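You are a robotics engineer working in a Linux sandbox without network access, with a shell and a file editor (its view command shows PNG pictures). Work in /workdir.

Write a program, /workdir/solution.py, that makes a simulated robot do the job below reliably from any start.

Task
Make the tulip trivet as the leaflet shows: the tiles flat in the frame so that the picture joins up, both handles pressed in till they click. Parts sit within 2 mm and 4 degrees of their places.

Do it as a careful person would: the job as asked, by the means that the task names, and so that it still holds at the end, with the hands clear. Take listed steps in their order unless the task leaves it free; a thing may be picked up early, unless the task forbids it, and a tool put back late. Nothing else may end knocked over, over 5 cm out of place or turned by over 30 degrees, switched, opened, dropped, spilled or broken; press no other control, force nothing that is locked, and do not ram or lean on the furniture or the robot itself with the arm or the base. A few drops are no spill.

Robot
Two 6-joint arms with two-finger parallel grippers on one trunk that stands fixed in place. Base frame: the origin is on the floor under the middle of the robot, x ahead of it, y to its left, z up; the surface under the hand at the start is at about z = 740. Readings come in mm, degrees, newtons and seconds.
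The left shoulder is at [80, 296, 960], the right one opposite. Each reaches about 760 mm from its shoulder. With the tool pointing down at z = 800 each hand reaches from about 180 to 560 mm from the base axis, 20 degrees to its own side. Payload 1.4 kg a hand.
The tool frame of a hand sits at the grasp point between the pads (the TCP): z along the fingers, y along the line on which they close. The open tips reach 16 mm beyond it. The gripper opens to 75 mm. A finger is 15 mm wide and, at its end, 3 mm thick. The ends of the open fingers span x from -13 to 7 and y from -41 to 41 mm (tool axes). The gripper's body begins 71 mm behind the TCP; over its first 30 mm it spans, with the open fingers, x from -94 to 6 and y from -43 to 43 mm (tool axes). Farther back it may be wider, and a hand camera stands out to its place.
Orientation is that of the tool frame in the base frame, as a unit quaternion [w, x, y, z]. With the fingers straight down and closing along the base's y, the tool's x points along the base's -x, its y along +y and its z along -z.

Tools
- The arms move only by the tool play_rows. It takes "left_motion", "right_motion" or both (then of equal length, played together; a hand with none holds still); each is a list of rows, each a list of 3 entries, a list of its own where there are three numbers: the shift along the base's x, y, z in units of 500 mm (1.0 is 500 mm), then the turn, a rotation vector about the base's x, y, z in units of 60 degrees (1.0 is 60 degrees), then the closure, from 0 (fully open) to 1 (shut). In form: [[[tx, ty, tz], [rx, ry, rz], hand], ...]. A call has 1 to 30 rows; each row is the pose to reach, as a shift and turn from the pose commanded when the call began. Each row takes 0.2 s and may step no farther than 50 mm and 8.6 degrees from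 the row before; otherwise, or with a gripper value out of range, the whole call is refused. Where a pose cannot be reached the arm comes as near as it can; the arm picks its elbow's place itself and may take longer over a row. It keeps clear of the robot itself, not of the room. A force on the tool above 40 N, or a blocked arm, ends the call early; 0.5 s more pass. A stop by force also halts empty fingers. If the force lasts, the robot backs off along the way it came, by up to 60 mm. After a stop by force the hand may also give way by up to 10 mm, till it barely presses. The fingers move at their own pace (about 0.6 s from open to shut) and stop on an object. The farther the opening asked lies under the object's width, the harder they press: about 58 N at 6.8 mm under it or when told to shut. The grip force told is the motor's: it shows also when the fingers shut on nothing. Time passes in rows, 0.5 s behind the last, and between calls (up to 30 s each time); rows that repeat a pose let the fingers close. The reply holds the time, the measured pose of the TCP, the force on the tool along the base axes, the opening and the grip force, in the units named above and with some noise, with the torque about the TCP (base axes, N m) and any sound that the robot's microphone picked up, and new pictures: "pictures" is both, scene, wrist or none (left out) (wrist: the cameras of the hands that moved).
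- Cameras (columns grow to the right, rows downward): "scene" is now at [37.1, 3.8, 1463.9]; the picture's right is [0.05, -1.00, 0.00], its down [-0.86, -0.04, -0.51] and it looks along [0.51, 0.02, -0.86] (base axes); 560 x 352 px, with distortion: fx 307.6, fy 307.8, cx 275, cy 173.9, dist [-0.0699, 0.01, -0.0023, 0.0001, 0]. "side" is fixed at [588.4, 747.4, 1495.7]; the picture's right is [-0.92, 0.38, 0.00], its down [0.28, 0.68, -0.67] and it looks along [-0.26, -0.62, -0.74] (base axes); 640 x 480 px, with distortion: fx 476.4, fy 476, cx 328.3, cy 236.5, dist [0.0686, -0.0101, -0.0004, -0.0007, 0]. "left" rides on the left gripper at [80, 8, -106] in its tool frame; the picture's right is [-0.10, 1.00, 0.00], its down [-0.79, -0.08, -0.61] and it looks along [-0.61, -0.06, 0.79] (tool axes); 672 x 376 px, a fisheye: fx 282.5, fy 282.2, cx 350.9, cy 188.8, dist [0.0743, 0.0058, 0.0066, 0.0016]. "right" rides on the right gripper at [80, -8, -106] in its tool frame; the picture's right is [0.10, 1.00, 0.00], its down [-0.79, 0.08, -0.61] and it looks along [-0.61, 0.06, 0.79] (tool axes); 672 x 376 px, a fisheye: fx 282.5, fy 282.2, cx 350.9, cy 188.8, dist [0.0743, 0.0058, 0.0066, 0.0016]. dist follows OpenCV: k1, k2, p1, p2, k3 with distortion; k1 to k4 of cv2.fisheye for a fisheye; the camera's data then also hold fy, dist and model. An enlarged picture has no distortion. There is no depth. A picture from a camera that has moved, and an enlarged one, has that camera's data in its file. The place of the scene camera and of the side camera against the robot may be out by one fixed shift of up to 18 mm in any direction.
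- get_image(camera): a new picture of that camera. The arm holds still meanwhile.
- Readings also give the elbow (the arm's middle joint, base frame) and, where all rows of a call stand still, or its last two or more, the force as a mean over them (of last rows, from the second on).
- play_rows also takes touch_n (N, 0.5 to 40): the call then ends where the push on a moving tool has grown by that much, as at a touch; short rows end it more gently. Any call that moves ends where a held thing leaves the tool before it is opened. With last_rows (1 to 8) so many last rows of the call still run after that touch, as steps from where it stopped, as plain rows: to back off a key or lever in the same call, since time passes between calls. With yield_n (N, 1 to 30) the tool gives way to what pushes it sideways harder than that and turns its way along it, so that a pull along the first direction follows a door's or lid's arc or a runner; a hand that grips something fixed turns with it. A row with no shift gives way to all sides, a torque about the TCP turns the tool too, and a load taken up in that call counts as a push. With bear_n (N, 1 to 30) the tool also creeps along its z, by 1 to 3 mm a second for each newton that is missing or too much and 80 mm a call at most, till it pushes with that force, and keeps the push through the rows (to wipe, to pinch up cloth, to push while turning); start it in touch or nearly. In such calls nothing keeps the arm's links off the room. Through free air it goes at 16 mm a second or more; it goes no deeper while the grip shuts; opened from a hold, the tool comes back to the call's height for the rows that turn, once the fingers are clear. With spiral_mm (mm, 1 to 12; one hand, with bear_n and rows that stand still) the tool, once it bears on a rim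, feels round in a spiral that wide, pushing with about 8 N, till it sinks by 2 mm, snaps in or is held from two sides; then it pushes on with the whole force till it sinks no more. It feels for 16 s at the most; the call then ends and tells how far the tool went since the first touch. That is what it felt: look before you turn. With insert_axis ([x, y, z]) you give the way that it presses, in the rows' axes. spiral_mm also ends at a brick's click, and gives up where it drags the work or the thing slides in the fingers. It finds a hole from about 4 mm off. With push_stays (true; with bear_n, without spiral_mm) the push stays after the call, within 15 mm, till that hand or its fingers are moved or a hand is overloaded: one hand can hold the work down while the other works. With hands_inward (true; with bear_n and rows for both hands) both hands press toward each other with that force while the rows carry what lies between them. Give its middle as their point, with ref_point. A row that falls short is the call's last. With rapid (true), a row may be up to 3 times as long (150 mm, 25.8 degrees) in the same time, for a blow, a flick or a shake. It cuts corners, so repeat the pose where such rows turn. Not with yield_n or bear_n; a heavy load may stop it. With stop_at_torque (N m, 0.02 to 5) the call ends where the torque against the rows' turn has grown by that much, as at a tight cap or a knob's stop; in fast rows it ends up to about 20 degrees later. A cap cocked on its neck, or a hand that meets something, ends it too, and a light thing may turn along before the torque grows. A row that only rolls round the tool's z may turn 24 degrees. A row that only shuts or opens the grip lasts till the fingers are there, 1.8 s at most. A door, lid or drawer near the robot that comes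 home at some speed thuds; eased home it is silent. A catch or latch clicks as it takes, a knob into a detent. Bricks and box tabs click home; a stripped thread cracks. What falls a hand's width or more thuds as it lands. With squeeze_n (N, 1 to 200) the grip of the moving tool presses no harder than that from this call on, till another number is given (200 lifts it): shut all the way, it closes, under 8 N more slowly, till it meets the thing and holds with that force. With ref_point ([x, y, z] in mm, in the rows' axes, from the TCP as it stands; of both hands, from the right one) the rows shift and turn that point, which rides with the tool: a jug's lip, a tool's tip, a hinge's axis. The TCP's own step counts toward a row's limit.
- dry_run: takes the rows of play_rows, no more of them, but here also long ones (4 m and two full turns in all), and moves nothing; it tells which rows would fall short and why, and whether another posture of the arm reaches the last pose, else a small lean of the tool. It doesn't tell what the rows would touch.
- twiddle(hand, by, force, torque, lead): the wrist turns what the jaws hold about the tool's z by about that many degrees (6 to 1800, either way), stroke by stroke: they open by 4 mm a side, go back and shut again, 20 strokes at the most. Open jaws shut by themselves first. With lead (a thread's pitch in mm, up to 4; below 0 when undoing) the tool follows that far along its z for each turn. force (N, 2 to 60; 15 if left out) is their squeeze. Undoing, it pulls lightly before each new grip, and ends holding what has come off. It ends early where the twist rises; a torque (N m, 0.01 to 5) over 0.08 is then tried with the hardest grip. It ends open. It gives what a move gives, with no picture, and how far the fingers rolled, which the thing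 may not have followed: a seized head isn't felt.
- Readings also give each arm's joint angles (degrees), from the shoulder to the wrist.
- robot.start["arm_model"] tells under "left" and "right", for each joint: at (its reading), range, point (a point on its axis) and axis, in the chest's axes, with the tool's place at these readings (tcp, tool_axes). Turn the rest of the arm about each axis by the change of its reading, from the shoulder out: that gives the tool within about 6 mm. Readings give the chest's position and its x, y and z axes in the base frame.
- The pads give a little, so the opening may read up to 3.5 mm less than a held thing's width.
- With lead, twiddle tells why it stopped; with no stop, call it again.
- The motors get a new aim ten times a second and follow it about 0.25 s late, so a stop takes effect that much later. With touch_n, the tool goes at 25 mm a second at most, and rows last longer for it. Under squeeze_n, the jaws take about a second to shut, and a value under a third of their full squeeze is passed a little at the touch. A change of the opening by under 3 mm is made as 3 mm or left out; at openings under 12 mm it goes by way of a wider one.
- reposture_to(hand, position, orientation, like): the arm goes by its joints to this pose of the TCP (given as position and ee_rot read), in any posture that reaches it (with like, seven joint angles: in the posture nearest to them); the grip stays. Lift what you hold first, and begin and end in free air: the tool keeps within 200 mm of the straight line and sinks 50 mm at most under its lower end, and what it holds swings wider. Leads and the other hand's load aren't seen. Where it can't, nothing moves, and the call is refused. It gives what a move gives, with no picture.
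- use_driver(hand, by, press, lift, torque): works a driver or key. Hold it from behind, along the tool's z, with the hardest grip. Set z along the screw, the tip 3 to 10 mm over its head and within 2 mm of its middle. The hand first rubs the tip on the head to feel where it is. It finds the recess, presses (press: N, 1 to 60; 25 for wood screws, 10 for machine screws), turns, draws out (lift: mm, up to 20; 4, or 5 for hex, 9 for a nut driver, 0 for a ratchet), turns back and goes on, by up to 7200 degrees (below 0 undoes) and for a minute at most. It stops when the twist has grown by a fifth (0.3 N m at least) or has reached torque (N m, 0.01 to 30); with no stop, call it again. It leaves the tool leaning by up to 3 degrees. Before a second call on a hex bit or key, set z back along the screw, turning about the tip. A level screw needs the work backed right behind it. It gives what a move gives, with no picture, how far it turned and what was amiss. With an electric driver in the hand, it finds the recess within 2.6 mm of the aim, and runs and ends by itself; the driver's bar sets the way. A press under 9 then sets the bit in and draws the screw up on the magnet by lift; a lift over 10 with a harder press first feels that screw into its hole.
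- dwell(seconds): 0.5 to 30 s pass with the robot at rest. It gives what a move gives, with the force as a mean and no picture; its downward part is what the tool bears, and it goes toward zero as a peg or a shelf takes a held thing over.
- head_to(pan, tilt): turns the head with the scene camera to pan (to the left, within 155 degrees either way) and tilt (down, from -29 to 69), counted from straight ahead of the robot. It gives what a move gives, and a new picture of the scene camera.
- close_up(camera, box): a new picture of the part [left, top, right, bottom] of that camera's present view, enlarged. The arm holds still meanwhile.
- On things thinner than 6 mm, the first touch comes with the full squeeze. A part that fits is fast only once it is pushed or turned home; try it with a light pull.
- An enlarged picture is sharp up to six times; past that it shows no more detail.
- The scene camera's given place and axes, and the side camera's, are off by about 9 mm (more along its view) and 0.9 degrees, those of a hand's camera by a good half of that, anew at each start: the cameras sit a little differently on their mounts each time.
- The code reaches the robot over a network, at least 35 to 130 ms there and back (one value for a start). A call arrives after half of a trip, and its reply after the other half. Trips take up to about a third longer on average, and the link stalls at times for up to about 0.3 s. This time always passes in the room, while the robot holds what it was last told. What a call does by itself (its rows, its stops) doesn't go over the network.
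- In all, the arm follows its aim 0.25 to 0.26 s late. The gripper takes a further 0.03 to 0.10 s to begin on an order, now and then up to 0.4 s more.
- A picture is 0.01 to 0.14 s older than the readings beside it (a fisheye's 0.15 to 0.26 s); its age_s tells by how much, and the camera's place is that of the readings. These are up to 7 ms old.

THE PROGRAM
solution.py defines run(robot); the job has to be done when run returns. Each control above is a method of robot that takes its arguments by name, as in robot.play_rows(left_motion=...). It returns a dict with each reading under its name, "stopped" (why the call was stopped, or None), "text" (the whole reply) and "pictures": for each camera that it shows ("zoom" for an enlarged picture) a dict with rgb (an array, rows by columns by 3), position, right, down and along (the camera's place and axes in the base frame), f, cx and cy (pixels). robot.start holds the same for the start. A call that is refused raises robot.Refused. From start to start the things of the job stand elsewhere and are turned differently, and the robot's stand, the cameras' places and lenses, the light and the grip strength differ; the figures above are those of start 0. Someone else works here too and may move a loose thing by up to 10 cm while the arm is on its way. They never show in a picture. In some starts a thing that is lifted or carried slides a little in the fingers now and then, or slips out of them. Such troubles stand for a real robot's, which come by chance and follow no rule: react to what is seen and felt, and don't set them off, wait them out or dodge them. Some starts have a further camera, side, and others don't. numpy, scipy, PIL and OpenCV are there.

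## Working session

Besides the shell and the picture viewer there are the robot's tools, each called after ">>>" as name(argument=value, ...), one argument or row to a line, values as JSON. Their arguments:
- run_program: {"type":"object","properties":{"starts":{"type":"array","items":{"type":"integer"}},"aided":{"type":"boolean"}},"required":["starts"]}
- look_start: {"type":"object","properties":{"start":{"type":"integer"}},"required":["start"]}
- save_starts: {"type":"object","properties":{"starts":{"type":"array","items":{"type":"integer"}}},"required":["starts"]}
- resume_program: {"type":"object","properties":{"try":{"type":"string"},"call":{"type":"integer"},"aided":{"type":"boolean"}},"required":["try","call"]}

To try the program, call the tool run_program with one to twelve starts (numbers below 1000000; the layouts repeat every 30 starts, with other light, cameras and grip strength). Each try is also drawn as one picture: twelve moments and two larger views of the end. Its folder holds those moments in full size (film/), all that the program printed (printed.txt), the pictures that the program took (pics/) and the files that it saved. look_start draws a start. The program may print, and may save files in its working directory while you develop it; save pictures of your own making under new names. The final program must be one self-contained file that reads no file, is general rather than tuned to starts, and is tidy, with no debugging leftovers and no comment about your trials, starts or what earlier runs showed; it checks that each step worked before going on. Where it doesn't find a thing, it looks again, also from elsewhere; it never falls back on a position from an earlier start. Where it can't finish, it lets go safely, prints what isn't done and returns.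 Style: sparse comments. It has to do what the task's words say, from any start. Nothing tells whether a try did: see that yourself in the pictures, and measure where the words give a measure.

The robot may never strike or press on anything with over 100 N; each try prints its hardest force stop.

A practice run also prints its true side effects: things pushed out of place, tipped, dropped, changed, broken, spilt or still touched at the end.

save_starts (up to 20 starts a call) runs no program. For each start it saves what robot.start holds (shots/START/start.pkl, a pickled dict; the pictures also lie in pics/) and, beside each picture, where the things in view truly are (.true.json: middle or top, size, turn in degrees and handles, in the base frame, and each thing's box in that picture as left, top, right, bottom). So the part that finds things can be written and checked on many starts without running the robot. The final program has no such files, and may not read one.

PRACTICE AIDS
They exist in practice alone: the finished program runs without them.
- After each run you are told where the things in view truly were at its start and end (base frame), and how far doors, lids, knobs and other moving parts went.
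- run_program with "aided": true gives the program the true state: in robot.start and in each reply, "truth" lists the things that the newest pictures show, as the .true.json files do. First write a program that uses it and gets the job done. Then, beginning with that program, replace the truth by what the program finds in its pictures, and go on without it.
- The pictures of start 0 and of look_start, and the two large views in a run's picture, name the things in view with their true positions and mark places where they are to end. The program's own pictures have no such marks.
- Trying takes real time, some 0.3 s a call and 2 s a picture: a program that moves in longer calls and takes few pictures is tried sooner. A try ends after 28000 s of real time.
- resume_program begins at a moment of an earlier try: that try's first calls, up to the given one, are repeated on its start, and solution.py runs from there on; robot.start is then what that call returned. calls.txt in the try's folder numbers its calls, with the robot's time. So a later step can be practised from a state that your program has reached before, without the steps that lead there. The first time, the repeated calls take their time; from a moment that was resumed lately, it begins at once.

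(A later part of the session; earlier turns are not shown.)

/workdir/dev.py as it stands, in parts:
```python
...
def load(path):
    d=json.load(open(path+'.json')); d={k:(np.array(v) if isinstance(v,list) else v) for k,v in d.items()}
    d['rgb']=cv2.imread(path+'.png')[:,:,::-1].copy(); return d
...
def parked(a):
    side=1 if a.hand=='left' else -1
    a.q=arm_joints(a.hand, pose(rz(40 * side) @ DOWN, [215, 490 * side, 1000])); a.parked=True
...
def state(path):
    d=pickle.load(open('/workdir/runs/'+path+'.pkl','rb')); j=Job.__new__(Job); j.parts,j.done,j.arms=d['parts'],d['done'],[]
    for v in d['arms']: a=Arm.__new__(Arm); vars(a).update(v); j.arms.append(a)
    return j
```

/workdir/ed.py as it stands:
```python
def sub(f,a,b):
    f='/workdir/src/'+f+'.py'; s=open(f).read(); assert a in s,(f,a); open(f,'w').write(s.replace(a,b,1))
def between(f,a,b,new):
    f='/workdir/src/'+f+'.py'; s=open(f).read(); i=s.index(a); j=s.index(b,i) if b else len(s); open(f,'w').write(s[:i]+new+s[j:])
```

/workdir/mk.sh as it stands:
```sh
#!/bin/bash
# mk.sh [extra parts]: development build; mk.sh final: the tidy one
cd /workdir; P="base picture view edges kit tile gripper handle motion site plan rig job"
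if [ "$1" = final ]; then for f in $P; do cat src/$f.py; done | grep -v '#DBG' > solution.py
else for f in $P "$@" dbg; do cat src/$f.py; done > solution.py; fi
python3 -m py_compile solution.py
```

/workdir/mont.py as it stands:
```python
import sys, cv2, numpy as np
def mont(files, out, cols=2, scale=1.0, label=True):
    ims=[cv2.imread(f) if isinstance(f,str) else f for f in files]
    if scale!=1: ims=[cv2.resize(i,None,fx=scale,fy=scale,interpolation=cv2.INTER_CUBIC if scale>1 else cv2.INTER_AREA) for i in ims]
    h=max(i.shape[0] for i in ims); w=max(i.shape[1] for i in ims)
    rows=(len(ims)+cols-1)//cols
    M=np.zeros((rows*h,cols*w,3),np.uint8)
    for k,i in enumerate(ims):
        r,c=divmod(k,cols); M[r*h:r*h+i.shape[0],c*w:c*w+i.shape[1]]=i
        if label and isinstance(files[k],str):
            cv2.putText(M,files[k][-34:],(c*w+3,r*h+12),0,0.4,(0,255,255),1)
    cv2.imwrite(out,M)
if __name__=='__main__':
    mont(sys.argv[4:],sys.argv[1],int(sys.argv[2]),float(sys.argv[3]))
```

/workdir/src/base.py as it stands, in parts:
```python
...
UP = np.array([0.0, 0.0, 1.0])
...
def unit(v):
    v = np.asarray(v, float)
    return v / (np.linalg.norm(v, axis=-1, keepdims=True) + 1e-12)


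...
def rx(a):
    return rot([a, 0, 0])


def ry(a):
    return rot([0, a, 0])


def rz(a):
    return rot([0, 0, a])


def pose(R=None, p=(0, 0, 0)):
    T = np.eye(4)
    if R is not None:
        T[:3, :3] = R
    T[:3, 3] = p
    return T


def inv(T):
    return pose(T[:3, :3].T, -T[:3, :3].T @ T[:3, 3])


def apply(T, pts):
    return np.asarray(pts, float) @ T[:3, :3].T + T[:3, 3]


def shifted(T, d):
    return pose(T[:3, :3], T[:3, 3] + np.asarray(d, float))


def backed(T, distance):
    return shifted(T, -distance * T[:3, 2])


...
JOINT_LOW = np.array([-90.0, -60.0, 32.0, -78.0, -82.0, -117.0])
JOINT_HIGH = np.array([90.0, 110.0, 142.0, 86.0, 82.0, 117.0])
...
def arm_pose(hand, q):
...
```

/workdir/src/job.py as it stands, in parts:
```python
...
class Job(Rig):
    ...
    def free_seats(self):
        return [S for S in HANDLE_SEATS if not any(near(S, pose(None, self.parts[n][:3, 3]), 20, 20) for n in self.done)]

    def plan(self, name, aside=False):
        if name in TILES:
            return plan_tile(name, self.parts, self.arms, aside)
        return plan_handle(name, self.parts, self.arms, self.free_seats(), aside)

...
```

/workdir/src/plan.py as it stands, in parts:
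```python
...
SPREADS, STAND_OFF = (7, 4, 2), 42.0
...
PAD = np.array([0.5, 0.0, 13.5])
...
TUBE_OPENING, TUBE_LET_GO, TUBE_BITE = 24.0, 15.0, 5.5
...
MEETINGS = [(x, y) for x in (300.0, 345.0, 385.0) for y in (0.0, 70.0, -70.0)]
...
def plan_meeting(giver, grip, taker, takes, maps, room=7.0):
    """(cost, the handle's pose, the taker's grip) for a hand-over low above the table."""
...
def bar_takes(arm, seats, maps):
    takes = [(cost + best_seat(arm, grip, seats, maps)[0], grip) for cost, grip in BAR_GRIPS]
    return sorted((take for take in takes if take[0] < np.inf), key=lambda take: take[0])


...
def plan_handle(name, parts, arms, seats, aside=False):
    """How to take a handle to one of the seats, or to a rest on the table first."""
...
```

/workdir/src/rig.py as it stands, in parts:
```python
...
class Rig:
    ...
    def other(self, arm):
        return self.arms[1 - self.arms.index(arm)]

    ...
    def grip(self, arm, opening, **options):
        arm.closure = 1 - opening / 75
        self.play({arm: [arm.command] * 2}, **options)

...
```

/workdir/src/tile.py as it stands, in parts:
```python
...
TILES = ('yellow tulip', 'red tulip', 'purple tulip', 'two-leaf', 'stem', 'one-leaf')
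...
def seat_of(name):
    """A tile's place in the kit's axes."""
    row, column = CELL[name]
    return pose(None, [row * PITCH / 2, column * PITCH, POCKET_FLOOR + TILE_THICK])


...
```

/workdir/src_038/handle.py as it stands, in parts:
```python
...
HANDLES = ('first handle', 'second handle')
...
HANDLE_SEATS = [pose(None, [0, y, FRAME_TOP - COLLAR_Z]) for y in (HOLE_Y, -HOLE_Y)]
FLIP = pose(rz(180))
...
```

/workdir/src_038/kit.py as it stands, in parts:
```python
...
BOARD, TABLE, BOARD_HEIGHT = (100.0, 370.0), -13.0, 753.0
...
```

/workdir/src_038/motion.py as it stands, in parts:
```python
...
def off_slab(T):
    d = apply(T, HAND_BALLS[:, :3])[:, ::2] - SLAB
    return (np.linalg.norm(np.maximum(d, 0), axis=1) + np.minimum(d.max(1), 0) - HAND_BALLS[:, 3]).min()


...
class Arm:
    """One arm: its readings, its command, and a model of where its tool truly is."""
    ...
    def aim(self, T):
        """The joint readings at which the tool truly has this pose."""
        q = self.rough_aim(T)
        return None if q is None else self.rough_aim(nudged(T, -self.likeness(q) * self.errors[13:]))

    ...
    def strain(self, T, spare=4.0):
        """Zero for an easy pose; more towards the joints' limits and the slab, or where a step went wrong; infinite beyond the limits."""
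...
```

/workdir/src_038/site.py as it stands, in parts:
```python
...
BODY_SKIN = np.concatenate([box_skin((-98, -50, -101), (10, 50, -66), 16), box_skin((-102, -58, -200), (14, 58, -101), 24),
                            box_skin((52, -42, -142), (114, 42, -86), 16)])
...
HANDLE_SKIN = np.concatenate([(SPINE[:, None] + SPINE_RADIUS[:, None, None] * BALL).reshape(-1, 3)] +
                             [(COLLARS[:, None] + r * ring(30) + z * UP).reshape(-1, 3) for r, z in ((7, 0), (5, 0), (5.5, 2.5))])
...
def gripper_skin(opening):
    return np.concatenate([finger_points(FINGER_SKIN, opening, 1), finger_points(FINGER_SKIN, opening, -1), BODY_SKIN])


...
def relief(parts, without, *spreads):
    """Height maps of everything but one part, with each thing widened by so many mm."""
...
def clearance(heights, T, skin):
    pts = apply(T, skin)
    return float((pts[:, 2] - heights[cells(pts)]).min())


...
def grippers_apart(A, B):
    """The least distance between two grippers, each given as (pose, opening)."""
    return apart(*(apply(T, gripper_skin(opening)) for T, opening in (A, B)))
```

```bash
cd /workdir && for s in 1 5 9; do echo == $s; grep -v '  go \|  kit \|mount\|errors\|at hover\|at meeting\|  press\|spot 2\|base' runs/043_start$s/log.txt | cut -c1-170 | grep -A${A:-24} Staged; done; echo; grep -v '  go \|  kit \|mount\|errors\|at hover\|at meeting\|  press\|spot 2\|base' runs/043_start5/log.txt | cut -c1-170 | grep -B7 -m3 'cannot be handed'
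```

```text
== 1
 37  14 Staged first handle [-112.0 -120.0 -6.9] [0.50 0.00 0.87]
 37  14 Stage none second handle
 43  14 survey {'yellow': ([112.0, -283.0, 8.0], 18), 'red tu': ([-114.0, 178.0, 7.0], 17), 'purple': ([49.0, 333.0, 9.0], 0), 'two-le': ([-61.0, -196.0, 9.0], 1), 'one-l
 43  14 plan first handle right 12.22 16.00 lean 0.00 [3.8 -1.99 1.96] True
 47  16   spot 1 first handle 1.00 False [-1.28 -0.18 1.71] [1.28 6.2 0.14]
 47  16 plan first handle left 7.48 24.00 lean 20.00 [-32.0 -1.37 -14.6] False
 53  18   spot 1 first handle 0.94 False [-0.09 0.51 0.25] [1.23 0.51 0.70]
 53  18 plan first handle left 7.48 24.00 lean 19.53 [-32.0 -1.37 -14.6] False
 56  20   spot 1 first handle 0.97 False [0.32 0.46 -1.11] [-0.97 -0.31 -0.63]
 56  20   at grip [0.43 -0.50 2.06] [0.97 0.32 0.38]
 59  22   spot 1 first handle 0.98 False [0.40 0.04 0.22] [-0.15 0.31 -0.10]
 59  22   at grip [0.62 -0.89 0.93] [-0.06 -0.47 0.00]
 60  22   gripped 8.30 55.20
 63  24   spot 1 first handle 0.98 False [-5.9 1.34 9.4] [-1.25 21.2 -10.6]
 67  26   spot 1 first handle 0.96 False [0.77 0.23 0.27] [-0.26 1.16 0.69]
 71  28   spot 1 first handle 0.93 True [0.74 -0.41 -0.87] [0.14 0.20 -0.25]
 74  30   spot 1 first handle 0.98 True [-0.32 0.25 0.48] [0.09 -0.17 0.11]
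 75  30   gripped 6.10 55.30
 79  32   spot 1 first handle 0.88 False [0.75 -1.03 -1.52] [-0.19 -0.09 -0.02]
 81  34   spot 1 first handle 0.97 True [-0.52 0.89 1.41] [0.39 0.43 -0.59]
104  47   inserted [-0.19 -0.09 1.14] [-0.16 0.01 -0.09]
106  47   reply play_rows heard: snap
106  47 PRESS first handle right 18 [0.20 0.00 16.6] snap [0.81 0.07 -0.75]
110  47 plan second handle right 4.74 24.00 lean 20.00 [-26.2 -0.94 -4.5] False
113  49   spot 1 second handle 0.97 False [-3.6 2.55 3.1] [5.8 -2.06 -2.52]
== 5
 37  14 Staged first handle [-112.0 200.0 -6.9] [0.50 0.00 0.87]
 37  14 Stage none second handle
 43  14 survey {'yellow': ([-67.0, -206.0, 9.0], 1), 'red tu': ([-3.0, 174.0, 10.0], 0), 'purple': ([-15.0, 374.0, 9.0], 24), 'stem': ([88.0, -196.0, 9.0], 0), 'one-le': 
 43  14 plan first handle left 12.52 24.00 lean 0.00 [32.0 -0.32 -32.4] True
 46  16   spot 1 first handle 0.89 False [0.49 -0.86 2.00] [-1.88 -0.21 -1.37]
 46  16 plan first handle left 11.33 24.00 lean 0.00 [32.0 -0.30 -32.4] True
 49  18   spot 1 first handle 0.87 False [-0.16 0.21 -1.19] [0.62 -0.79 0.52]
 49  18   at grip [1.22 0.57 1.28] [-0.74 0.81 -0.55]
 50  18   gripped 3.50 51.30
 54  20   spot 1 first handle 0.98 False [-0.63 -0.37 0.13] [0.47 1.87 0.98]
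 57  20 plan first handle left 4.72 24.00 lean 0.00 [25.7 -2.92 -3.3] False
 60  22   spot 1 first handle 0.93 False [7.1 10.9 1.54] [-1.27 1.82 1.21]
 60  22 plan first handle left 3.66 24.00 lean 0.00 [25.7 -3.00 -3.4] False
 63  24   spot 1 first handle 0.83 False [0.01 -0.48 0.19] [0.01 1.73 0.62]
 63  24   at grip [0.20 -0.57 1.11] [-0.16 -1.82 -0.70]
 64  24   gripped 7.10 50.70
 67  26   spot 1 first handle 0.99 False [0.08 -4.9 4.4] [8.2 9.6 5.0]
 71  28   spot 1 first handle 0.88 False [0.11 0.01 0.01] [-0.22 0.74 -0.19]
 75  30   spot 1 first handle 0.97 True [0.15 -0.14 -0.38] [0.42 -0.40 0.07]
 78  32   spot 1 first handle 0.99 True [0.26 0.29 0.22] [-0.01 -0.04 0.05]
 79  32   gripped 6.20 50.80
 83  34   spot 1 first handle 0.84 False [-0.34 0.61 0.28] [-0.70 -0.32 -0.21]
 85  36   spot 1 first handle 1.00 True [0.40 -0.08 -0.49] [0.79 -0.42 -0.21]
106  49   inserted [-0.26 -0.16 1.34] [-0.70 -0.07 -0.10]
108  49   reply play_rows heard: snap
== 9
 39  16 Staged first handle [-112.0 -80.0 -6.9] [0.50 0.00 0.87]
 39  16 Stage none second handle
 45  16 survey {'yellow': ([54.0, -330.0, 9.0], 1), 'red tu': ([-65.0, 353.0, 9.0], 0), 'purple': ([-70.0, 179.0, 9.0], 0), 'one-le': ([59.0, 212.0, 9.0], 1), 'stem': ([6
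 45  16 plan first handle left 6.82 24.00 lean 20.00 [-31.9 -1.39 -14.6] False
 49  18   spot 1 first handle 0.97 False [3.5 -0.85 -5.9] [-3.0 0.29 -2.46]
 49  18 plan first handle left 6.67 24.00 lean 20.00 [-32.0 -0.60 -15.2] False
 52  20   spot 1 first handle 0.84 False [-1.25 0.14 -0.24] [0.76 -0.39 1.24]
 52  20   at grip [2.90 -0.40 0.09] [-0.91 0.19 -1.43]
 55  22   spot 1 first handle 0.94 False [0.51 0.36 -0.05] [-0.07 0.15 -0.72]
 55  22   at grip [0.36 0.11 0.66] [-0.03 0.03 0.72]
 56  22   gripped 11.00 51.10
 56  22 setback: the fingers missed the first handle
 64  22 survey {'yellow': ([54.0, -330.0, 9.0], 1), 'red tu': ([-65.0, 353.0, 9.0], 0), 'purple': ([-70.0, 179.0, 9.0], 0), 'one-le': ([59.0, 212.0, 9.0], 1), 'two-le': (
 64  22 plan first handle left 7.47 24.00 lean 20.00 [-32.0 -1.39 -14.6] False
 68  24   spot 1 first handle 0.93 False [1.60 0.75 -4.4] [-0.92 1.05 -1.34]
 68  24 plan first handle left 7.21 24.00 lean 20.00 [-32.0 -0.35 -15.3] False
 71  26   spot 1 first handle 0.93 False [-0.14 -1.00 0.01] [-0.01 -1.26 0.79]
 71  26   at grip [1.16 2.08 0.55] [0.05 1.39 -0.93]
 74  28   spot 1 first handle 0.95 False [0.74 0.10 0.41] [-0.05 -0.14 -0.24]
 74  28   at grip [-0.69 -1.14 -0.66] [-0.01 -0.21 0.30]
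 75  28   gripped 9.60 50.50
 78  30   spot 1 first handle 0.76 False [-0.25 1.93 0.26] [-28.6 -60.7 -15.2]
 78  30 setback: the first handle cannot be handed over as it is held
 83  32   spot 1 first handle 0.79 False [-2.38 0.80 -1.96] [2.38 -0.38 0.43]
 92  32 survey {'yellow': ([54.0, -330.0, 9.0], 1), 'red tu': ([-65.0, 353.0, 9.0], 0), 'purple': ([-70.0, 179.0, 9.0], 0), 'one-le': ([59.0, 212.0, 9.0], 1), 'two-le': (

127  55 plan second handle right 4.73 24.00 lean 0.00 [-25.7 -2.92 -3.3] False
132  57   spot 1 second handle 0.93 False [1.53 1.08 2.71] [0.74 3.1 -0.73]
132  57 plan second handle right 3.55 24.00 lean 0.00 [-25.8 -3.0 -3.5] False
135  59   spot 1 second handle 0.94 False [-0.20 1.02 -0.73] [-0.57 -0.18 -0.38]
135  59   at grip [1.24 -0.84 0.73] [0.61 -0.11 0.33]
136  59   gripped 6.70 51.20
139  61   spot 1 second handle 0.85 False [0.01 3.00 6.2] [-11.9 9.0 -5.1]
139  61 setback: the second handle cannot be handed over as it is held
--
155  65 plan second handle right 3.93 24.00 lean 0.00 [-25.7 -2.92 -3.3] False
158  67   spot 1 second handle 0.94 False [-1.05 -0.36 1.15] [-2.30 1.54 -0.59]
158  67 plan second handle right 3.93 24.00 lean 2.77 [-25.7 -2.92 -3.3] False
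161  69   spot 1 second handle 0.87 False [0.22 -0.14 1.82] [-1.69 4.0 0.57]
161  69   at grip [-0.24 -0.49 -0.48] [1.51 -4.0 -0.60]
162  69   gripped 6.90 51.20
165  71   spot 1 second handle 0.93 False [-3.2 -0.68 4.7] [-12.2 -11.2 -4.5]
165  71 setback: the second handle cannot be handed over as it is held
--
178  73 plan second handle right 4.63 24.00 lean 0.00 [-25.8 -2.99 -3.4] False
182  75   spot 1 second handle 0.94 False [3.2 -0.37 -4.8] [0.85 0.67 -1.01]
182  75 plan second handle right 3.60 24.00 lean 0.00 [-25.8 -3.0 -3.4] False
185  77   spot 1 second handle 0.91 False [-0.85 0.06 0.85] [2.63 -0.31 0.31]
185  77   at grip [0.62 -0.34 0.67] [-2.63 0.61 -0.24]
186  77   gripped 7.10 50.90
189  79   spot 1 second handle 0.96 False [1.17 1.87 5.1] [-2.29 15.1 -5.2]
189  79 setback: the second handle cannot be handed over as it is held
```

```bash
cd /workdir && ls runs/043_start5/*.pkl | tr '\n' ' '; grep -l "cannot be handed" runs/03[3-8]_*/printed.txt | tr '\n' ' '; cat > t_mt.py <<'E'
exec(open('dev.py').read())
import os,re
def diag(path):
    j=state(path); arm=next((a for a in j.arms if a.load),None)
    if arm is None or arm.load not in HANDLES: return
    name=arm.load; maps=relief(j.parts,name,*SPREADS); seats=j.free_seats(); o=j.other(arm); grip=inv(arm.hold)
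    takes=bar_takes(o,seats,maps)
    print(path,arm.hand,'pad',apply(grip,PAD),'z',grip[:3,2],'y',grip[:3,1],'seats',len(seats),seats[0][:2,3],'takes',len(takes),'own takes',len(bar_takes(arm,seats,maps)),inv(arm.base)[:2,3])
    for turn in (np.eye(4),FLIP):
        print('   ',[(round(c,1),round(float(grip[:3,2]@(turn@t)[:3,2]),2),round(grippers_apart((grip,TUBE_LET_GO),(turn@t,TUBE_OPENING)),1)) for c,t in takes[:9]])
    print('   ',plan_meeting(arm,grip,o,takes,maps,5.0)[0])
if __name__=='__main__':
  for f in sorted(glob.glob('runs/043_start5/state*.pkl')): diag(f[5:-4])
E
python3 t_mt.py | sed 's/np.float64//g'
```

```text
runs/043_start5/kept.pkl runs/043_start5/state139.pkl runs/043_start5/state165.pkl runs/043_start5/state189.pkl runs/043_start5/state215.pkl runs/043_start5/state238.pkl runs/043_start5/state239.pkl runs/035_start63/printed.txt 043_start5/state139 right pad [-25.79  -0.76  -4.94] z [-0.29 -0.95  0.12] y [-0.6   0.28  0.75] seats 1 [  0. 111.] takes 21 own takes 0 [495.17  25.09]
    [((0.2), -0.19, (5.9)), ((0.5), -0.12, (3.8)), ((1.0), -0.19, (9.9)), ((1.0), -0.19, (1.8)), ((1.0), -0.25, (8.2)), ((1.1), -0.12, (1.8)), ((1.4), -0.12, (8.4)), ((1.7), -0.25, (12.1)), ((1.7), -0.25, (3.7))]
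    [((0.2), -0.04, (8.4)), ((0.5), -0.12, (7.3)), ((1.0), -0.04, (5.1)), ((1.0), -0.04, (12.9)), ((1.0), 0.04, (9.0)), ((1.1), -0.12, (12.1)), ((1.4), -0.12, (3.0)), ((1.7), 0.04, (5.4)), ((1.7), 0.04, (13.0))]
    inf
043_start5/state165 right pad [-25.66  -0.27  -5.11] z [-0.26 -0.96  0.13] y [-0.61  0.26  0.75] seats 1 [  0. 111.] takes 21 own takes 0 [495.17  25.09]
    [((0.2), -0.19, (6.7)), ((0.5), -0.13, (4.2)), ((1.0), -0.19, (10.5)), ((1.0), -0.19, (2.1)), ((1.0), -0.24, (8.6)), ((1.1), -0.13, (2.0)), ((1.4), -0.13, (8.7)), ((1.7), -0.24, (12.7)), ((1.7), -0.24, (4.1))]
    [((0.2), -0.06, (9.2)), ((0.5), -0.13, (7.9)), ((1.0), -0.06, (5.4)), ((1.0), -0.06, (13.6)), ((1.0), 0.02, (9.5)), ((1.1), -0.13, (12.8)), ((1.4), -0.13, (3.8)), ((1.7), 0.02, (5.7)), ((1.7), 0.02, (13.7))]
    inf
043_start5/state189 right pad [-25.78  -0.74  -4.93] z [-0.28 -0.95  0.12] y [-0.6   0.27  0.75] seats 1 [  0. 111.] takes 21 own takes 0 [495.17  25.09]
    [((0.2), -0.18, (6.0)), ((0.5), -0.12, (3.8)), ((1.0), -0.18, (9.9)), ((1.0), -0.18, (1.8)), ((1.0), -0.24, (8.2)), ((1.1), -0.12, (1.8)), ((1.4), -0.12, (8.3)), ((1.7), -0.24, (12.1)), ((1.7), -0.24, (3.7))]
    [((0.2), -0.04, (8.5)), ((0.5), -0.12, (7.3)), ((1.0), -0.04, (5.0)), ((1.0), -0.04, (12.9)), ((1.0), 0.04, (9.0)), ((1.1), -0.12, (12.1)), ((1.4), -0.12, (3.0)), ((1.7), 0.04, (5.3)), ((1.7), 0.04, (13.0))]
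    inf
043_start5/state215 right pad [-25.78  -0.56  -5.28] z [-0.25 -0.96  0.11] y [-0.62  0.25  0.75] seats 1 [  0. 111.] takes 21 own takes 0 [495.17  25.09]
    [((0.2), -0.17, (7.0)), ((0.5), -0.11, (4.4)), ((1.0), -0.17, (10.6)), ((1.0), -0.17, (2.2)), ((1.0), -0.22, (8.8)), ((1.1), -0.11, (2.1)), ((1.4), -0.11, (8.8)), ((1.7), -0.22, (12.9)), ((1.7), -0.22, (4.3))]
    [((0.2), -0.05, (9.4)), ((0.5), -0.11, (8.1)), ((1.0), -0.05, (5.5)), ((1.0), -0.05, (13.8)), ((1.0), 0.02, (9.6)), ((1.1), -0.11, (12.9)), ((1.4), -0.11, (3.9)), ((1.7), 0.02, (5.9)), ((1.7), 0.02, (13.9))]
    inf
043_start5/state238 right pad [-25.83  -0.38  -4.98] z [-0.28 -0.95  0.13] y [-0.61  0.28  0.74] seats 1 [  0. 111.] takes 21 own takes 0 [495.17  25.09]
    [((0.2), -0.2, (6.2)), ((0.5), -0.13, (4.0)), ((1.0), -0.2, (9.9)), ((1.0), -0.2, (2.1)), ((1.0), -0.25, (8.3)), ((1.1), -0.13, (2.1)), ((1.4), -0.13, (8.3)), ((1.7), -0.25, (12.1)), ((1.7), -0.25, (3.9))]
    [((0.2), -0.05, (8.7)), ((0.5), -0.13, (7.7)), ((1.0), -0.05, (5.2)), ((1.0), -0.05, (13.1)), ((1.0), 0.03, (9.2)), ((1.1), -0.13, (12.3)), ((1.4), -0.13, (3.6)), ((1.7), 0.03, (5.5)), ((1.7), 0.03, (13.2))]
    inf
```

```bash
cd /workdir && cat > t_mt2.py <<'E'
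exec(open('dev.py').read())
j=state('043_start5/state139'); giver=j.arms[1]; taker=j.arms[0]; name=giver.load; maps=relief(j.parts,name,*SPREADS); grip=inv(giver.hold)
takes=bar_takes(taker,j.free_seats(),maps)
def room(a,T):
    q=a.aim(T)
    if q is None: return -99,None
    t=q+a.errors[:6]; r=np.minimum(np.minimum(q,t)-JOINT_LOW,JOINT_HIGH-np.maximum(q,t))
    r=np.append(r,off_slab(arm_pose(a.hand,q))/2.2)
    return round(float(r.min())),int(r.argmin()),q.round()
for turn in (np.eye(4),FLIP):
    take=turn@takes[0][1]; out=[]
    across = unit(grip[:3, 2] - take[:3, 2]) * (1 if giver.hand == 'right' else -1); up = -unit(grip[:3, 2] + take[:3, 2])
    for place,yaw,lean,roll in itertools.product(MEETINGS,range(-60,61,20),(0,20,-20,35,-35),(0,15,-15)):
        R = rz(yaw) @ ry(-lean) @ rx(roll)@ [np.cross(across, up), across, up]
        lowest = min((apply(T, BODY_SKIN) @ R[2]).min() for T in (grip, take))
        H = pose(R, [*apply(giver.base, [*place, 0])[:2], TABLE + max(58, 22 - lowest)])
        a,b,c=room(giver,H@grip),room(taker,H@take),room(taker,backed(H@take,70))
        cl=min(clearance(maps[0], H @ T, gripper_skin(TUBE_OPENING)) for T in (grip, take))
        out.append((min(a[0],b[0],c[0]+4),place,yaw,lean,roll,a,b,c[:2],round(cl),round(H[2,3]-TABLE)))
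    out.sort(key=lambda o:-o[0])
    for o in out[:3]: print(o)
    print(' std'); 
    for o in [o for o in out if abs(o[2])<=40 and abs(o[3])<=20 and o[4]==0][:3]: print(o)
E
python3 t_mt2.py
```

```text
(17, (345.0, -70.0), 20, -20, 15, (17, 4, array([ 15.,  59.,  84.,  66.,  65., -16.])), (24, 2, array([-48.,  22., 117.,  10., -32., -83.])), (24, 2), 4, 101)
(16, (300.0, -70.0), 20, -20, 15, (16, 4, array([ 17.,  52., 100.,  53.,  66., -20.])), (16, 2, array([-53.,  16., 125.,   5., -29., -78.])), (16, 2), 5, 101)
(16, (300.0, -70.0), 20, -35, 15, (16, 3, array([ 17.,  57.,  93.,  69.,  66., -21.])), (21, 2, array([-47.,  18., 120.,  12., -44., -76.])), (24, 2), 12, 116)
 std
(11, (385.0, -70.0), 20, -20, 0, (13, 3, array([ 16.,  66.,  64.,  72.,  51., -22.])), (14, 2, array([-42.,  28., 127., -22., -36., -79.])), (7, 2), 1, 74)
(8, (300.0, -70.0), 0, -20, 0, (19, 2, array([ 16.,  39., 122.,  18.,  55., -52.])), (8, 2, array([-46.,  23., 133., -13., -47., -95.])), (7, 2), 21, 74)
(7, (345.0, -70.0), 0, -20, 0, (27, 4, array([ 14.,  45., 109.,  28.,  55., -49.])), (15, 5, array([ -41.,   28.,  124.,   -3.,  -50., -102.])), (3, 5), 0, 74)
(31, (385.0, -70.0), 0, -20, 0, (31, 4, array([ 11.,  49., 101.,  36.,  51., -72.])), (31, 4, array([-30.,  50.,  92.,  22., -51.,  63.])), (29, 4), 0, 70)
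(29, (385.0, 0.0), 0, -20, 0, (30, 5, array([ 21.,  50.,  99.,  26.,  51., -87.])), (29, 4, array([-21.,  47.,  98.,  29., -53.,  51.])), (29, 4), -24, 70)
(27, (345.0, -70.0), 0, -20, 0, (27, 2, array([ 13.,  44., 114.,  28.,  51., -74.])), (31, 4, array([-33.,  44., 104.,  13., -51.,  67.])), (30, 4), 3, 70)
 std
(31, (385.0, -70.0), 0, -20, 0, (31, 4, array([ 11.,  49., 101.,  36.,  51., -72.])), (31, 4, array([-30.,  50.,  92.,  22., -51.,  63.])), (29, 4), 0, 70)
(29, (385.0, 0.0), 0, -20, 0, (30, 5, array([ 21.,  50.,  99.,  26.,  51., -87.])), (29, 4, array([-21.,  47.,  98.,  29., -53.,  51.])), (29, 4), -24, 70)
(27, (345.0, -70.0), 0, -20, 0, (27, 2, array([ 13.,  44., 114.,  28.,  51., -74.])), (31, 4, array([-33.,  44., 104.,  13., -51.,  67.])), (30, 4), 3, 70)
```

```bash
cd /workdir && python3 - <<'E'
from ed import *
between('plan','''            for place, yaw, lean in itertools.product(MEETINGS''','''            break
    return best


def bar_takes''','''            skin = np.concatenate([apply(T, gripper_skin(TUBE_OPENING)) for T in (grip, take)])
            for place, yaw, lean in itertools.product(MEETINGS, range(-40, 41, 20), (0, 20, -20)):
                H = pose(rz(yaw) @ ry(-lean) @ [np.cross(across, up), across, up], [*apply(giver.base, [*place, 0])[:2], TABLE + 58])
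                total = cost + (abs(yaw) + abs(lean) + abs(place[1]) / 3) / 100
                if total < best[0]:
                    rise = max(20 - clearance(maps[0], H, skin), 9 - clearance(maps[0], H, HANDLE_SKIN), 0)
                    H = shifted(H, rise * UP)
                    total += (rise / 25) ** 2 + giver.strain(H @ grip, 8.0) if rise < 55 else np.inf
                if total < best[0]:
                    total += taker.strain(H @ take, 8.0) + taker.strain(backed(H @ take, 70)) / 4
                    best = min(best, (total, H, take), key=lambda b: b[0])
''')
E
python3 t_mt.py | sed 's/np.float64//g' | grep -v '\[((' ; cat > t_pt.py <<'E'
exec(open('dev.py').read())
import os
LAY=pickle.load(open('lay.pkl','rb'))
def run_all():
    out=[]
    for s,L in sorted(LAY.items()):
        arms=[]
        for v in L['arms']:
            a=Arm.__new__(Arm); vars(a).update(v); parked(a); arms.append(a)
        P=dict(L['parts']); P.update({n:seat_of(n) for n in TILES})
        for n in HANDLES:
            if n in P:
                t=time.time(); p=plan_handle(n,P,arms,list(HANDLE_SEATS)); t=time.time()-t
                maps=relief(P,n,*SPREADS); o=arms[1-arms.index(p.arm)]; m=plan_meeting(p.arm,p.grip,o,bar_takes(o,list(HANDLE_SEATS),maps),maps)
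                out.append((round(float(p.cost),1),p.rest is not None,m[1] is not None and round(m[1][2,3]-TABLE),round(t,1)))
    return out
new=run_all(); exec(open('src_038/plan.py').read()); old=run_all()
for a,b in zip(old,new): print(a,b)
E
python3 t_pt.py
```

```text
043_start5/state139 right pad [-25.79  -0.76  -4.94] z [-0.29 -0.95  0.12] y [-0.6   0.28  0.75] seats 1 [  0. 111.] takes 21 own takes 0 [495.17  25.09]
    0.8102981431878676
043_start5/state165 right pad [-25.66  -0.27  -5.11] z [-0.26 -0.96  0.13] y [-0.61  0.26  0.75] seats 1 [  0. 111.] takes 21 own takes 0 [495.17  25.09]
    0.6512411611618922
043_start5/state189 right pad [-25.78  -0.74  -4.93] z [-0.28 -0.95  0.12] y [-0.6   0.27  0.75] seats 1 [  0. 111.] takes 21 own takes 0 [495.17  25.09]
    0.7720826339974541
043_start5/state215 right pad [-25.78  -0.56  -5.28] z [-0.25 -0.96  0.11] y [-0.62  0.25  0.75] seats 1 [  0. 111.] takes 21 own takes 0 [495.17  25.09]
    0.6344529023686003
043_start5/state238 right pad [-25.83  -0.38  -4.98] z [-0.28 -0.95  0.13] y [-0.61  0.28  0.74] seats 1 [  0. 111.] takes 21 own takes 0 [495.17  25.09]
    0.7031342002367225
(1.1, False, False, 0.1) (1.1, False, False, 0.1)
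(4.9, False, 58, 1.8) (4.9, False, 65, 1.8)
(5.3, False, 73, 1.6) (5.1, False, 74, 1.5)
(4.8, False, 58, 0.9) (4.4, False, 62, 0.8)
(5.4, False, 75, 1.9) (5.2, False, 76, 2.1)
(5.3, False, 58, 1.0) (5.2, False, 67, 1.0)
(6.4, False, 58, 1.2) (6.4, False, 58, 1.4)
(7.9, False, 58, 0.6) (7.7, False, 90, 2.1)
(4.8, False, 58, 2.2) (4.8, False, 58, 2.3)
(4.7, False, 58, 1.6) (4.7, False, 58, 1.7)
(5.2, False, 58, 2.0) (5.0, False, 67, 2.6)
(5.3, False, 58, 1.6) (5.2, False, 69, 1.6)
(4.9, False, 58, 3.4) (4.9, False, 58, 4.0)
(6.2, False, 79, 1.1) (6.1, False, 72, 1.4)
(5.1, False, 58, 2.7) (5.2, False, 75, 3.4)
(6.4, False, 58, 1.3) (6.3, False, 78, 1.6)
(5.8, False, 58, 0.8) (5.8, False, 58, 1.0)
(4.9, False, 58, 1.1) (5.0, False, 61, 1.2)
(4.9, False, 58, 2.1) (4.4, False, 68, 1.7)
(5.1, False, 58, 1.2) (4.5, False, 71, 1.2)
(4.9, False, 58, 1.9) (4.9, False, 58, 2.2)
(5.6, False, 65, 1.6) (5.4, False, 63, 1.9)
(6.3, False, 83, 1.3) (6.4, False, 81, 3.3)
(5.6, False, 58, 0.7) (5.6, False, 58, 0.7)
(5.2, False, 58, 2.6) (5.2, False, 61, 2.8)
(4.9, False, 60, 1.5) (4.8, False, 61, 2.1)
(5.0, False, 58, 1.2) (4.8, False, 63, 1.2)
(10.0, True, False, 1.3) (8.8, False, 91, 1.6)
(10.3, True, False, 1.6) (9.3, False, 66, 2.4)
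(5.5, False, 58, 0.8) (5.5, False, 59, 1.1)
(5.8, False, 58, 0.8) (5.8, False, 58, 1.0)
(4.3, False, 58, 1.2) (4.3, False, 58, 1.5)
```

```bash
cd /workdir && python3 - <<'E'
from ed import *
sub('plan',"total += (rise / 25) ** 2 + giver","total += rise / 20 + giver")
E
./mk.sh
```

```text
(no output)
```

>>> run_program(
  starts=[27,87,117,81,83,84,85,86,88,89],
  aided=true,
)

```text
start 27: the program ran to its end; ended at 723 s after 323 calls; force stops 0; side effects: none; picture: runs/044_start27/film.png
truly, at the start (base frame, mm): yellow tulip tile middle [557.0, -265.0, 758.0], turned 179.0 degrees; red tulip tile middle [527.0, 457.0, 755.0], turned 1.0 degrees; purple tulip tile middle [628.0, 453.0, 757.0], turned -56.0 degrees; two-leaf tile middle [443.0, -125.0, 758.0], turned -103.0 degrees; stem tile middle [635.0, -87.0, 755.0], turned 89.0 degrees; one-leaf tile middle [573.0, 285.0, 758.0], turned 0.0 degrees; brass handle middle [448.0, 430.0, 759.0], turned 128.0 degrees; brass handle middle [424.0, -289.0, 753.0], turned -123.0 degrees
truly, at the end (base frame, mm): yellow tulip tile middle [557.0, 139.0, 767.0], turned -90.0 degrees; red tulip tile middle [557.0, 80.0, 767.0], turned -90.0 degrees; purple tulip tile middle [557.0, 21.0, 767.0], turned -90.0 degrees; two-leaf tile middle [499.0, 139.0, 767.0], turned -90.0 degrees; stem tile middle [498.0, 80.0, 767.0], turned -90.0 degrees; one-leaf tile middle [499.0, 22.0, 767.0], turned -90.0 degrees; brass handle middle [528.0, -31.0, 779.0], turned 90.0 degrees; brass handle middle [528.0, 191.0, 779.0], turned -90.0 degrees
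  92 stopped in row 9 (left hand): the held thing left the tool; the commanded pose is now the  None
Setback: the purple tulip slipped out
The trivet is made.
End: calls 323 real 705 cpu 43

start 87: the program ran to its end; ended at 679 s after 312 calls; force stops 0; side effects: none; picture: runs/044_start87/film.png
truly, at the start (base frame, mm): yellow tulip tile middle [557.0, -265.0, 758.0], turned 179.0 degrees; red tulip tile middle [527.0, 457.0, 755.0], turned 1.0 degrees; purple tulip tile middle [628.0, 453.0, 757.0], turned -56.0 degrees; two-leaf tile middle [443.0, -125.0, 758.0], turned -103.0 degrees; stem tile middle [635.0, -87.0, 755.0], turned 89.0 degrees; one-leaf tile middle [573.0, 285.0, 758.0], turned 0.0 degrees; brass handle middle [448.0, 430.0, 759.0], turned 128.0 degrees; brass handle middle [424.0, -289.0, 753.0], turned -123.0 degrees
truly, at the end (base frame, mm): yellow tulip tile middle [558.0, 138.0, 767.0], turned -90.0 degrees; red tulip tile middle [558.0, 80.0, 767.0], turned -90.0 degrees; purple tulip tile middle [559.0, 22.0, 767.0], turned -90.0 degrees; two-leaf tile middle [500.0, 138.0, 767.0], turned -90.0 degrees; stem tile middle [500.0, 80.0, 767.0], turned -90.0 degrees; one-leaf tile middle [500.0, 21.0, 767.0], turned -91.0 degrees; brass handle middle [529.0, -31.0, 779.0], turned 90.0 degrees; brass handle middle [529.0, 191.0, 779.0], turned -90.0 degrees
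The trivet is made.
End: calls 312 real 677 cpu 40

start 117: the program ran to its end; ended at 726 s after 318 calls; force stops 0; side effects: none; picture: runs/044_start117/film.png
truly, at the start (base frame, mm): yellow tulip tile middle [557.0, -265.0, 758.0], turned 179.0 degrees; red tulip tile middle [527.0, 457.0, 755.0], turned 1.0 degrees; purple tulip tile middle [628.0, 453.0, 757.0], turned -56.0 degrees; two-leaf tile middle [443.0, -125.0, 758.0], turned -103.0 degrees; stem tile middle [635.0, -87.0, 755.0], turned 89.0 degrees; one-leaf tile middle [573.0, 285.0, 758.0], turned 0.0 degrees; brass handle middle [448.0, 430.0, 759.0], turned 128.0 degrees; brass handle middle [424.0, -289.0, 753.0], turned -123.0 degrees; trivet frame middle [528.0, 80.0, 760.0], turned -90.0 degrees; kit board middle [528.0, 80.0, 752.0], turned -90.0 degrees
truly, at the end (base frame, mm): yellow tulip tile middle [558.0, 138.0, 767.0], turned -90.0 degrees; red tulip tile middle [557.0, 80.0, 767.0], turned -90.0 degrees; purple tulip tile middle [557.0, 21.0, 767.0], turned -90.0 degrees; two-leaf tile middle [500.0, 138.0, 767.0], turned -90.0 degrees; stem tile middle [499.0, 80.0, 767.0], turned -89.0 degrees; one-leaf tile middle [499.0, 22.0, 767.0], turned -89.0 degrees; brass handle middle [528.0, -31.0, 779.0], turned 90.0 degrees; brass handle middle [528.0, 191.0, 779.0], turned -90.0 degrees
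  86 stopped in row 8 (left hand): the held thing left the tool; the commanded pose is now the  None
Setback: the purple tulip slipped out
The trivet is made.
End: calls 318 real 698 cpu 45

start 81: the program ran to its end; ended at 671 s after 304 calls; force stops 0; side effects: none; picture: runs/044_start81/film.png
truly, at the start (base frame, mm): yellow tulip tile middle [558.0, -448.0, 758.0], turned 98.0 degrees; red tulip tile middle [577.0, 249.0, 758.0], turned 14.0 degrees; purple tulip tile middle [372.0, 61.0, 756.0], turned 164.0 degrees; two-leaf tile middle [383.0, -301.0, 758.0], turned 121.0 degrees; stem tile middle [566.0, -343.0, 758.0], turned -42.0 degrees; one-leaf tile middle [569.0, 82.0, 758.0], turned -146.0 degrees; brass handle middle [477.0, 141.0, 759.0], turned 90.0 degrees; brass handle middle [365.0, -434.0, 750.0], turned 180.0 degrees
truly, at the end (base frame, mm): yellow tulip tile middle [508.0, -62.0, 767.0], turned -90.0 degrees; red tulip tile middle [508.0, -120.0, 767.0], turned -90.0 degrees; purple tulip tile middle [507.0, -178.0, 767.0], turned -90.0 degrees; two-leaf tile middle [450.0, -61.0, 767.0], turned -90.0 degrees; stem tile middle [449.0, -120.0, 767.0], turned -90.0 degrees; one-leaf tile middle [450.0, -178.0, 767.0], turned -90.0 degrees; brass handle middle [478.0, -231.0, 779.0], turned 90.0 degrees; brass handle middle [479.0, -9.0, 779.0], turned -90.0 degrees
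Setback: the fingers missed the second handle
The trivet is made.
End: calls 304 real 699 cpu 43

start 83: the program ran to its end; ended at 709 s after 313 calls; force stops 0; side effects: none; picture: runs/044_start83/film.png
truly, at the start (base frame, mm): yellow tulip tile middle [502.0, -438.0, 758.0], turned 109.0 degrees; red tulip tile middle [420.0, 313.0, 754.0], turned 168.0 degrees; purple tulip tile middle [446.0, 128.0, 758.0], turned 49.0 degrees; two-leaf tile middle [392.0, -449.0, 755.0], turned 23.0 degrees; stem tile middle [566.0, -273.0, 758.0], turned -12.0 degrees; one-leaf tile middle [549.0, 123.0, 758.0], turned -177.0 degrees; brass handle middle [352.0, 204.0, 746.0], turned -3.0 degrees; brass handle middle [456.0, -346.0, 759.0], turned 70.0 degrees; trivet frame middle [478.0, -70.0, 760.0], turned -90.0 degrees; kit board middle [478.0, -70.0, 752.0], turned -90.0 degrees
truly, at the end (base frame, mm): yellow tulip tile middle [507.0, -12.0, 767.0], turned -90.0 degrees; red tulip tile middle [507.0, -70.0, 767.0], turned -90.0 degrees; purple tulip tile middle [507.0, -128.0, 767.0], turned -90.0 degrees; two-leaf tile middle [448.0, -12.0, 767.0], turned -90.0 degrees; stem tile middle [449.0, -70.0, 767.0], turned -90.0 degrees; one-leaf tile middle [449.0, -129.0, 767.0], turned -90.0 degrees; brass handle middle [478.0, -181.0, 779.0], turned 90.0 degrees; brass handle middle [478.0, 41.0, 779.0], turned -90.0 degrees
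  239 stopped in row 3 (left hand): the arm was blocked; the commanded pose is now the measured  None
  240 stopped in row 7 (left hand): the arm was blocked; the commanded pose is now the measured  snap
The trivet is made.
End: calls 313 real 714 cpu 41

start 84: the program ran to its end; ended at 800 s after 332 calls; force stops 0; side effects: none; picture: runs/044_start84/film.png
truly, at the start (base frame, mm): yellow tulip tile middle [413.0, -2.0, 753.0], turned -7.0 degrees; red tulip tile middle [426.0, 207.0, 758.0], turned -125.0 degrees; purple tulip tile middle [525.0, 281.0, 758.0], turned 87.0 degrees; two-leaf tile middle [528.0, -349.0, 755.0], turned 8.0 degrees; stem tile middle [621.0, -143.0, 758.0], turned 91.0 degrees; one-leaf tile middle [563.0, 205.0, 758.0], turned -87.0 degrees; brass handle middle [483.0, 405.0, 753.0], turned 74.0 degrees; brass handle middle [429.0, -317.0, 755.0], turned 154.0 degrees; trivet frame middle [528.0, 30.0, 760.0], turned -90.0 degrees; kit board middle [528.0, 30.0, 752.0], turned -90.0 degrees
truly, at the end (base frame, mm): yellow tulip tile middle [557.0, 88.0, 767.0], turned -90.0 degrees; red tulip tile middle [557.0, 30.0, 767.0], turned -91.0 degrees; purple tulip tile middle [558.0, -28.0, 767.0], turned -90.0 degrees; two-leaf tile middle [499.0, 89.0, 767.0], turned -90.0 degrees; stem tile middle [499.0, 29.0, 767.0], turned -90.0 degrees; one-leaf tile middle [498.0, -29.0, 767.0], turned -90.0 degrees; brass handle middle [528.0, -81.0, 779.0], turned 90.0 degrees; brass handle middle [528.0, 141.0, 779.0], turned -90.0 degrees
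Setback: the yellow tulip is not where it was
  258 stopped in row 8 (right hand): the arm was blocked; the commanded pose is now the measured None
  259 stopped in row 29 (right hand): the arm was blocked; the commanded pose is now the measure snap
The trivet is made.
End: calls 332 real 779 cpu 49

start 85: the program ran to its end; ended at 743 s after 328 calls; force stops 0; side effects: none; picture: runs/044_start85/film.png
truly, at the start (base frame, mm): yellow tulip tile middle [568.0, -377.0, 758.0], turned 98.0 degrees; red tulip tile middle [498.0, 315.0, 754.0], turned 137.0 degrees; purple tulip tile middle [408.0, 310.0, 755.0], turned -156.0 degrees; two-leaf tile middle [424.0, -453.0, 754.0], turned 2.0 degrees; stem tile middle [523.0, -280.0, 758.0], turned -180.0 degrees; one-leaf tile middle [549.0, 149.0, 758.0], turned 98.0 degrees; brass handle middle [497.0, 199.0, 759.0], turned 179.0 degrees; brass handle middle [445.0, -272.0, 759.0], turned -14.0 degrees; trivet frame middle [478.0, -70.0, 760.0], turned -90.0 degrees; kit board middle [478.0, -70.0, 752.0], turned -90.0 degrees; leaflet middle [744.0, -123.0, 873.0], turned -89.0 degrees
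truly, at the end (base frame, mm): yellow tulip tile middle [507.0, -12.0, 767.0], turned -90.0 degrees; red tulip tile middle [507.0, -70.0, 767.0], turned -90.0 degrees; purple tulip tile middle [507.0, -128.0, 767.0], turned -91.0 degrees; two-leaf tile middle [448.0, -11.0, 767.0], turned -90.0 degrees; stem tile middle [449.0, -70.0, 767.0], turned -90.0 degrees; one-leaf tile middle [449.0, -129.0, 767.0], turned -90.0 degrees; brass handle middle [478.0, -181.0, 779.0], turned 90.0 degrees; brass handle middle [478.0, 41.0, 779.0], turned -89.0 degrees
Setback: the purple tulip is not where it was
The trivet is made.
End: calls 328 real 740 cpu 47

start 86: the program ran to its end; ended at 825 s after 347 calls; force stops 0; side effects: none; picture: runs/044_start86/film.png
truly, at the start (base frame, mm): yellow tulip tile middle [499.0, -450.0, 754.0], turned 5.0 degrees; red tulip tile middle [532.0, 227.0, 758.0], turned 174.0 degrees; purple tulip tile middle [534.0, 310.0, 755.0], turned 33.0 degrees; two-leaf tile middle [476.0, -264.0, 758.0], turned -35.0 degrees; stem tile middle [577.0, -258.0, 758.0], turned -23.0 degrees; one-leaf tile middle [557.0, 154.0, 758.0], turned 89.0 degrees; brass handle middle [465.0, 244.0, 759.0], turned 9.0 degrees; brass handle middle [371.0, -424.0, 750.0], turned -167.0 degrees
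truly, at the end (base frame, mm): yellow tulip tile middle [507.0, -12.0, 767.0], turned -90.0 degrees; red tulip tile middle [507.0, -70.0, 767.0], turned -90.0 degrees; purple tulip tile middle [507.0, -128.0, 767.0], turned -90.0 degrees; two-leaf tile middle [449.0, -12.0, 767.0], turned -90.0 degrees; stem tile middle [449.0, -70.0, 767.0], turned -90.0 degrees; one-leaf tile middle [449.0, -128.0, 767.0], turned -90.0 degrees; brass handle middle [478.0, 41.0, 779.0], turned 90.0 degrees; brass handle middle [478.0, -181.0, 779.0], turned 90.0 degrees
  258 stopped in row 8 (right hand): the arm was blocked; the commanded pose is now the measured None
  259 stopped in row 28 (right hand): the arm was blocked; the commanded pose is now the measure None
  260 stopped in row 6 (right hand): the arm was blocked; the commanded pose is now the measured snap
The trivet is made.
End: calls 347 real 766 cpu 43

start 88: the program ran to its end; ended at 684 s after 308 calls; force stops 0; side effects: none; picture: runs/044_start88/film.png
truly, at the start (base frame, mm): yellow tulip tile middle [439.0, -405.0, 754.0], turned 64.0 degrees; red tulip tile middle [419.0, 236.0, 758.0], turned 93.0 degrees; purple tulip tile middle [506.0, 294.0, 758.0], turned -90.0 degrees; two-leaf tile middle [364.0, -221.0, 754.0], turned -127.0 degrees; stem tile middle [523.0, -199.0, 758.0], turned 105.0 degrees; one-leaf tile middle [531.0, 204.0, 758.0], turned 156.0 degrees; brass handle middle [403.0, 353.0, 753.0], turned 114.0 degrees; brass handle middle [562.0, -321.0, 756.0], turned 57.0 degrees
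truly, at the end (base frame, mm): yellow tulip tile middle [508.0, 38.0, 767.0], turned -89.0 degrees; red tulip tile middle [508.0, -20.0, 767.0], turned -91.0 degrees; purple tulip tile middle [508.0, -79.0, 767.0], turned -90.0 degrees; two-leaf tile middle [449.0, 39.0, 767.0], turned -90.0 degrees; stem tile middle [450.0, -20.0, 767.0], turned -90.0 degrees; one-leaf tile middle [450.0, -78.0, 767.0], turned -90.0 degrees; brass handle middle [479.0, -131.0, 779.0], turned 90.0 degrees; brass handle middle [478.0, 91.0, 779.0], turned -90.0 degrees
The trivet is made.
End: calls 308 real 684 cpu 39

start 89: the program ran to its end; ended at 673 s after 303 calls; force stops 0; side effects: none; picture: runs/044_start89/film.png
truly, at the start (base frame, mm): yellow tulip tile middle [571.0, -332.0, 758.0], turned -110.0 degrees; red tulip tile middle [594.0, 371.0, 754.0], turned -36.0 degrees; purple tulip tile middle [388.0, 402.0, 758.0], turned -146.0 degrees; two-leaf tile middle [388.0, -178.0, 758.0], turned -158.0 degrees; stem tile middle [513.0, -190.0, 758.0], turned -162.0 degrees; one-leaf tile middle [552.0, 236.0, 758.0], turned 46.0 degrees; brass handle middle [485.0, 337.0, 759.0], turned -13.0 degrees; brass handle middle [380.0, -326.0, 749.0], turned -146.0 degrees; trivet frame middle [478.0, 30.0, 760.0], turned -90.0 degrees; kit board middle [478.0, 30.0, 752.0], turned -90.0 degrees
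truly, at the end (base frame, mm): yellow tulip tile middle [507.0, 89.0, 767.0], turned -90.0 degrees; red tulip tile middle [507.0, 30.0, 767.0], turned -90.0 degrees; purple tulip tile middle [507.0, -28.0, 767.0], turned -90.0 degrees; two-leaf tile middle [449.0, 89.0, 767.0], turned -91.0 degrees; stem tile middle [449.0, 29.0, 767.0], turned -90.0 degrees; one-leaf tile middle [449.0, -29.0, 767.0], turned -90.0 degrees; brass handle middle [478.0, -81.0, 779.0], turned 89.0 degrees; brass handle middle [478.0, 141.0, 779.0], turned -90.0 degrees
The trivet is made.
End: calls 303 real 673 cpu 40
```

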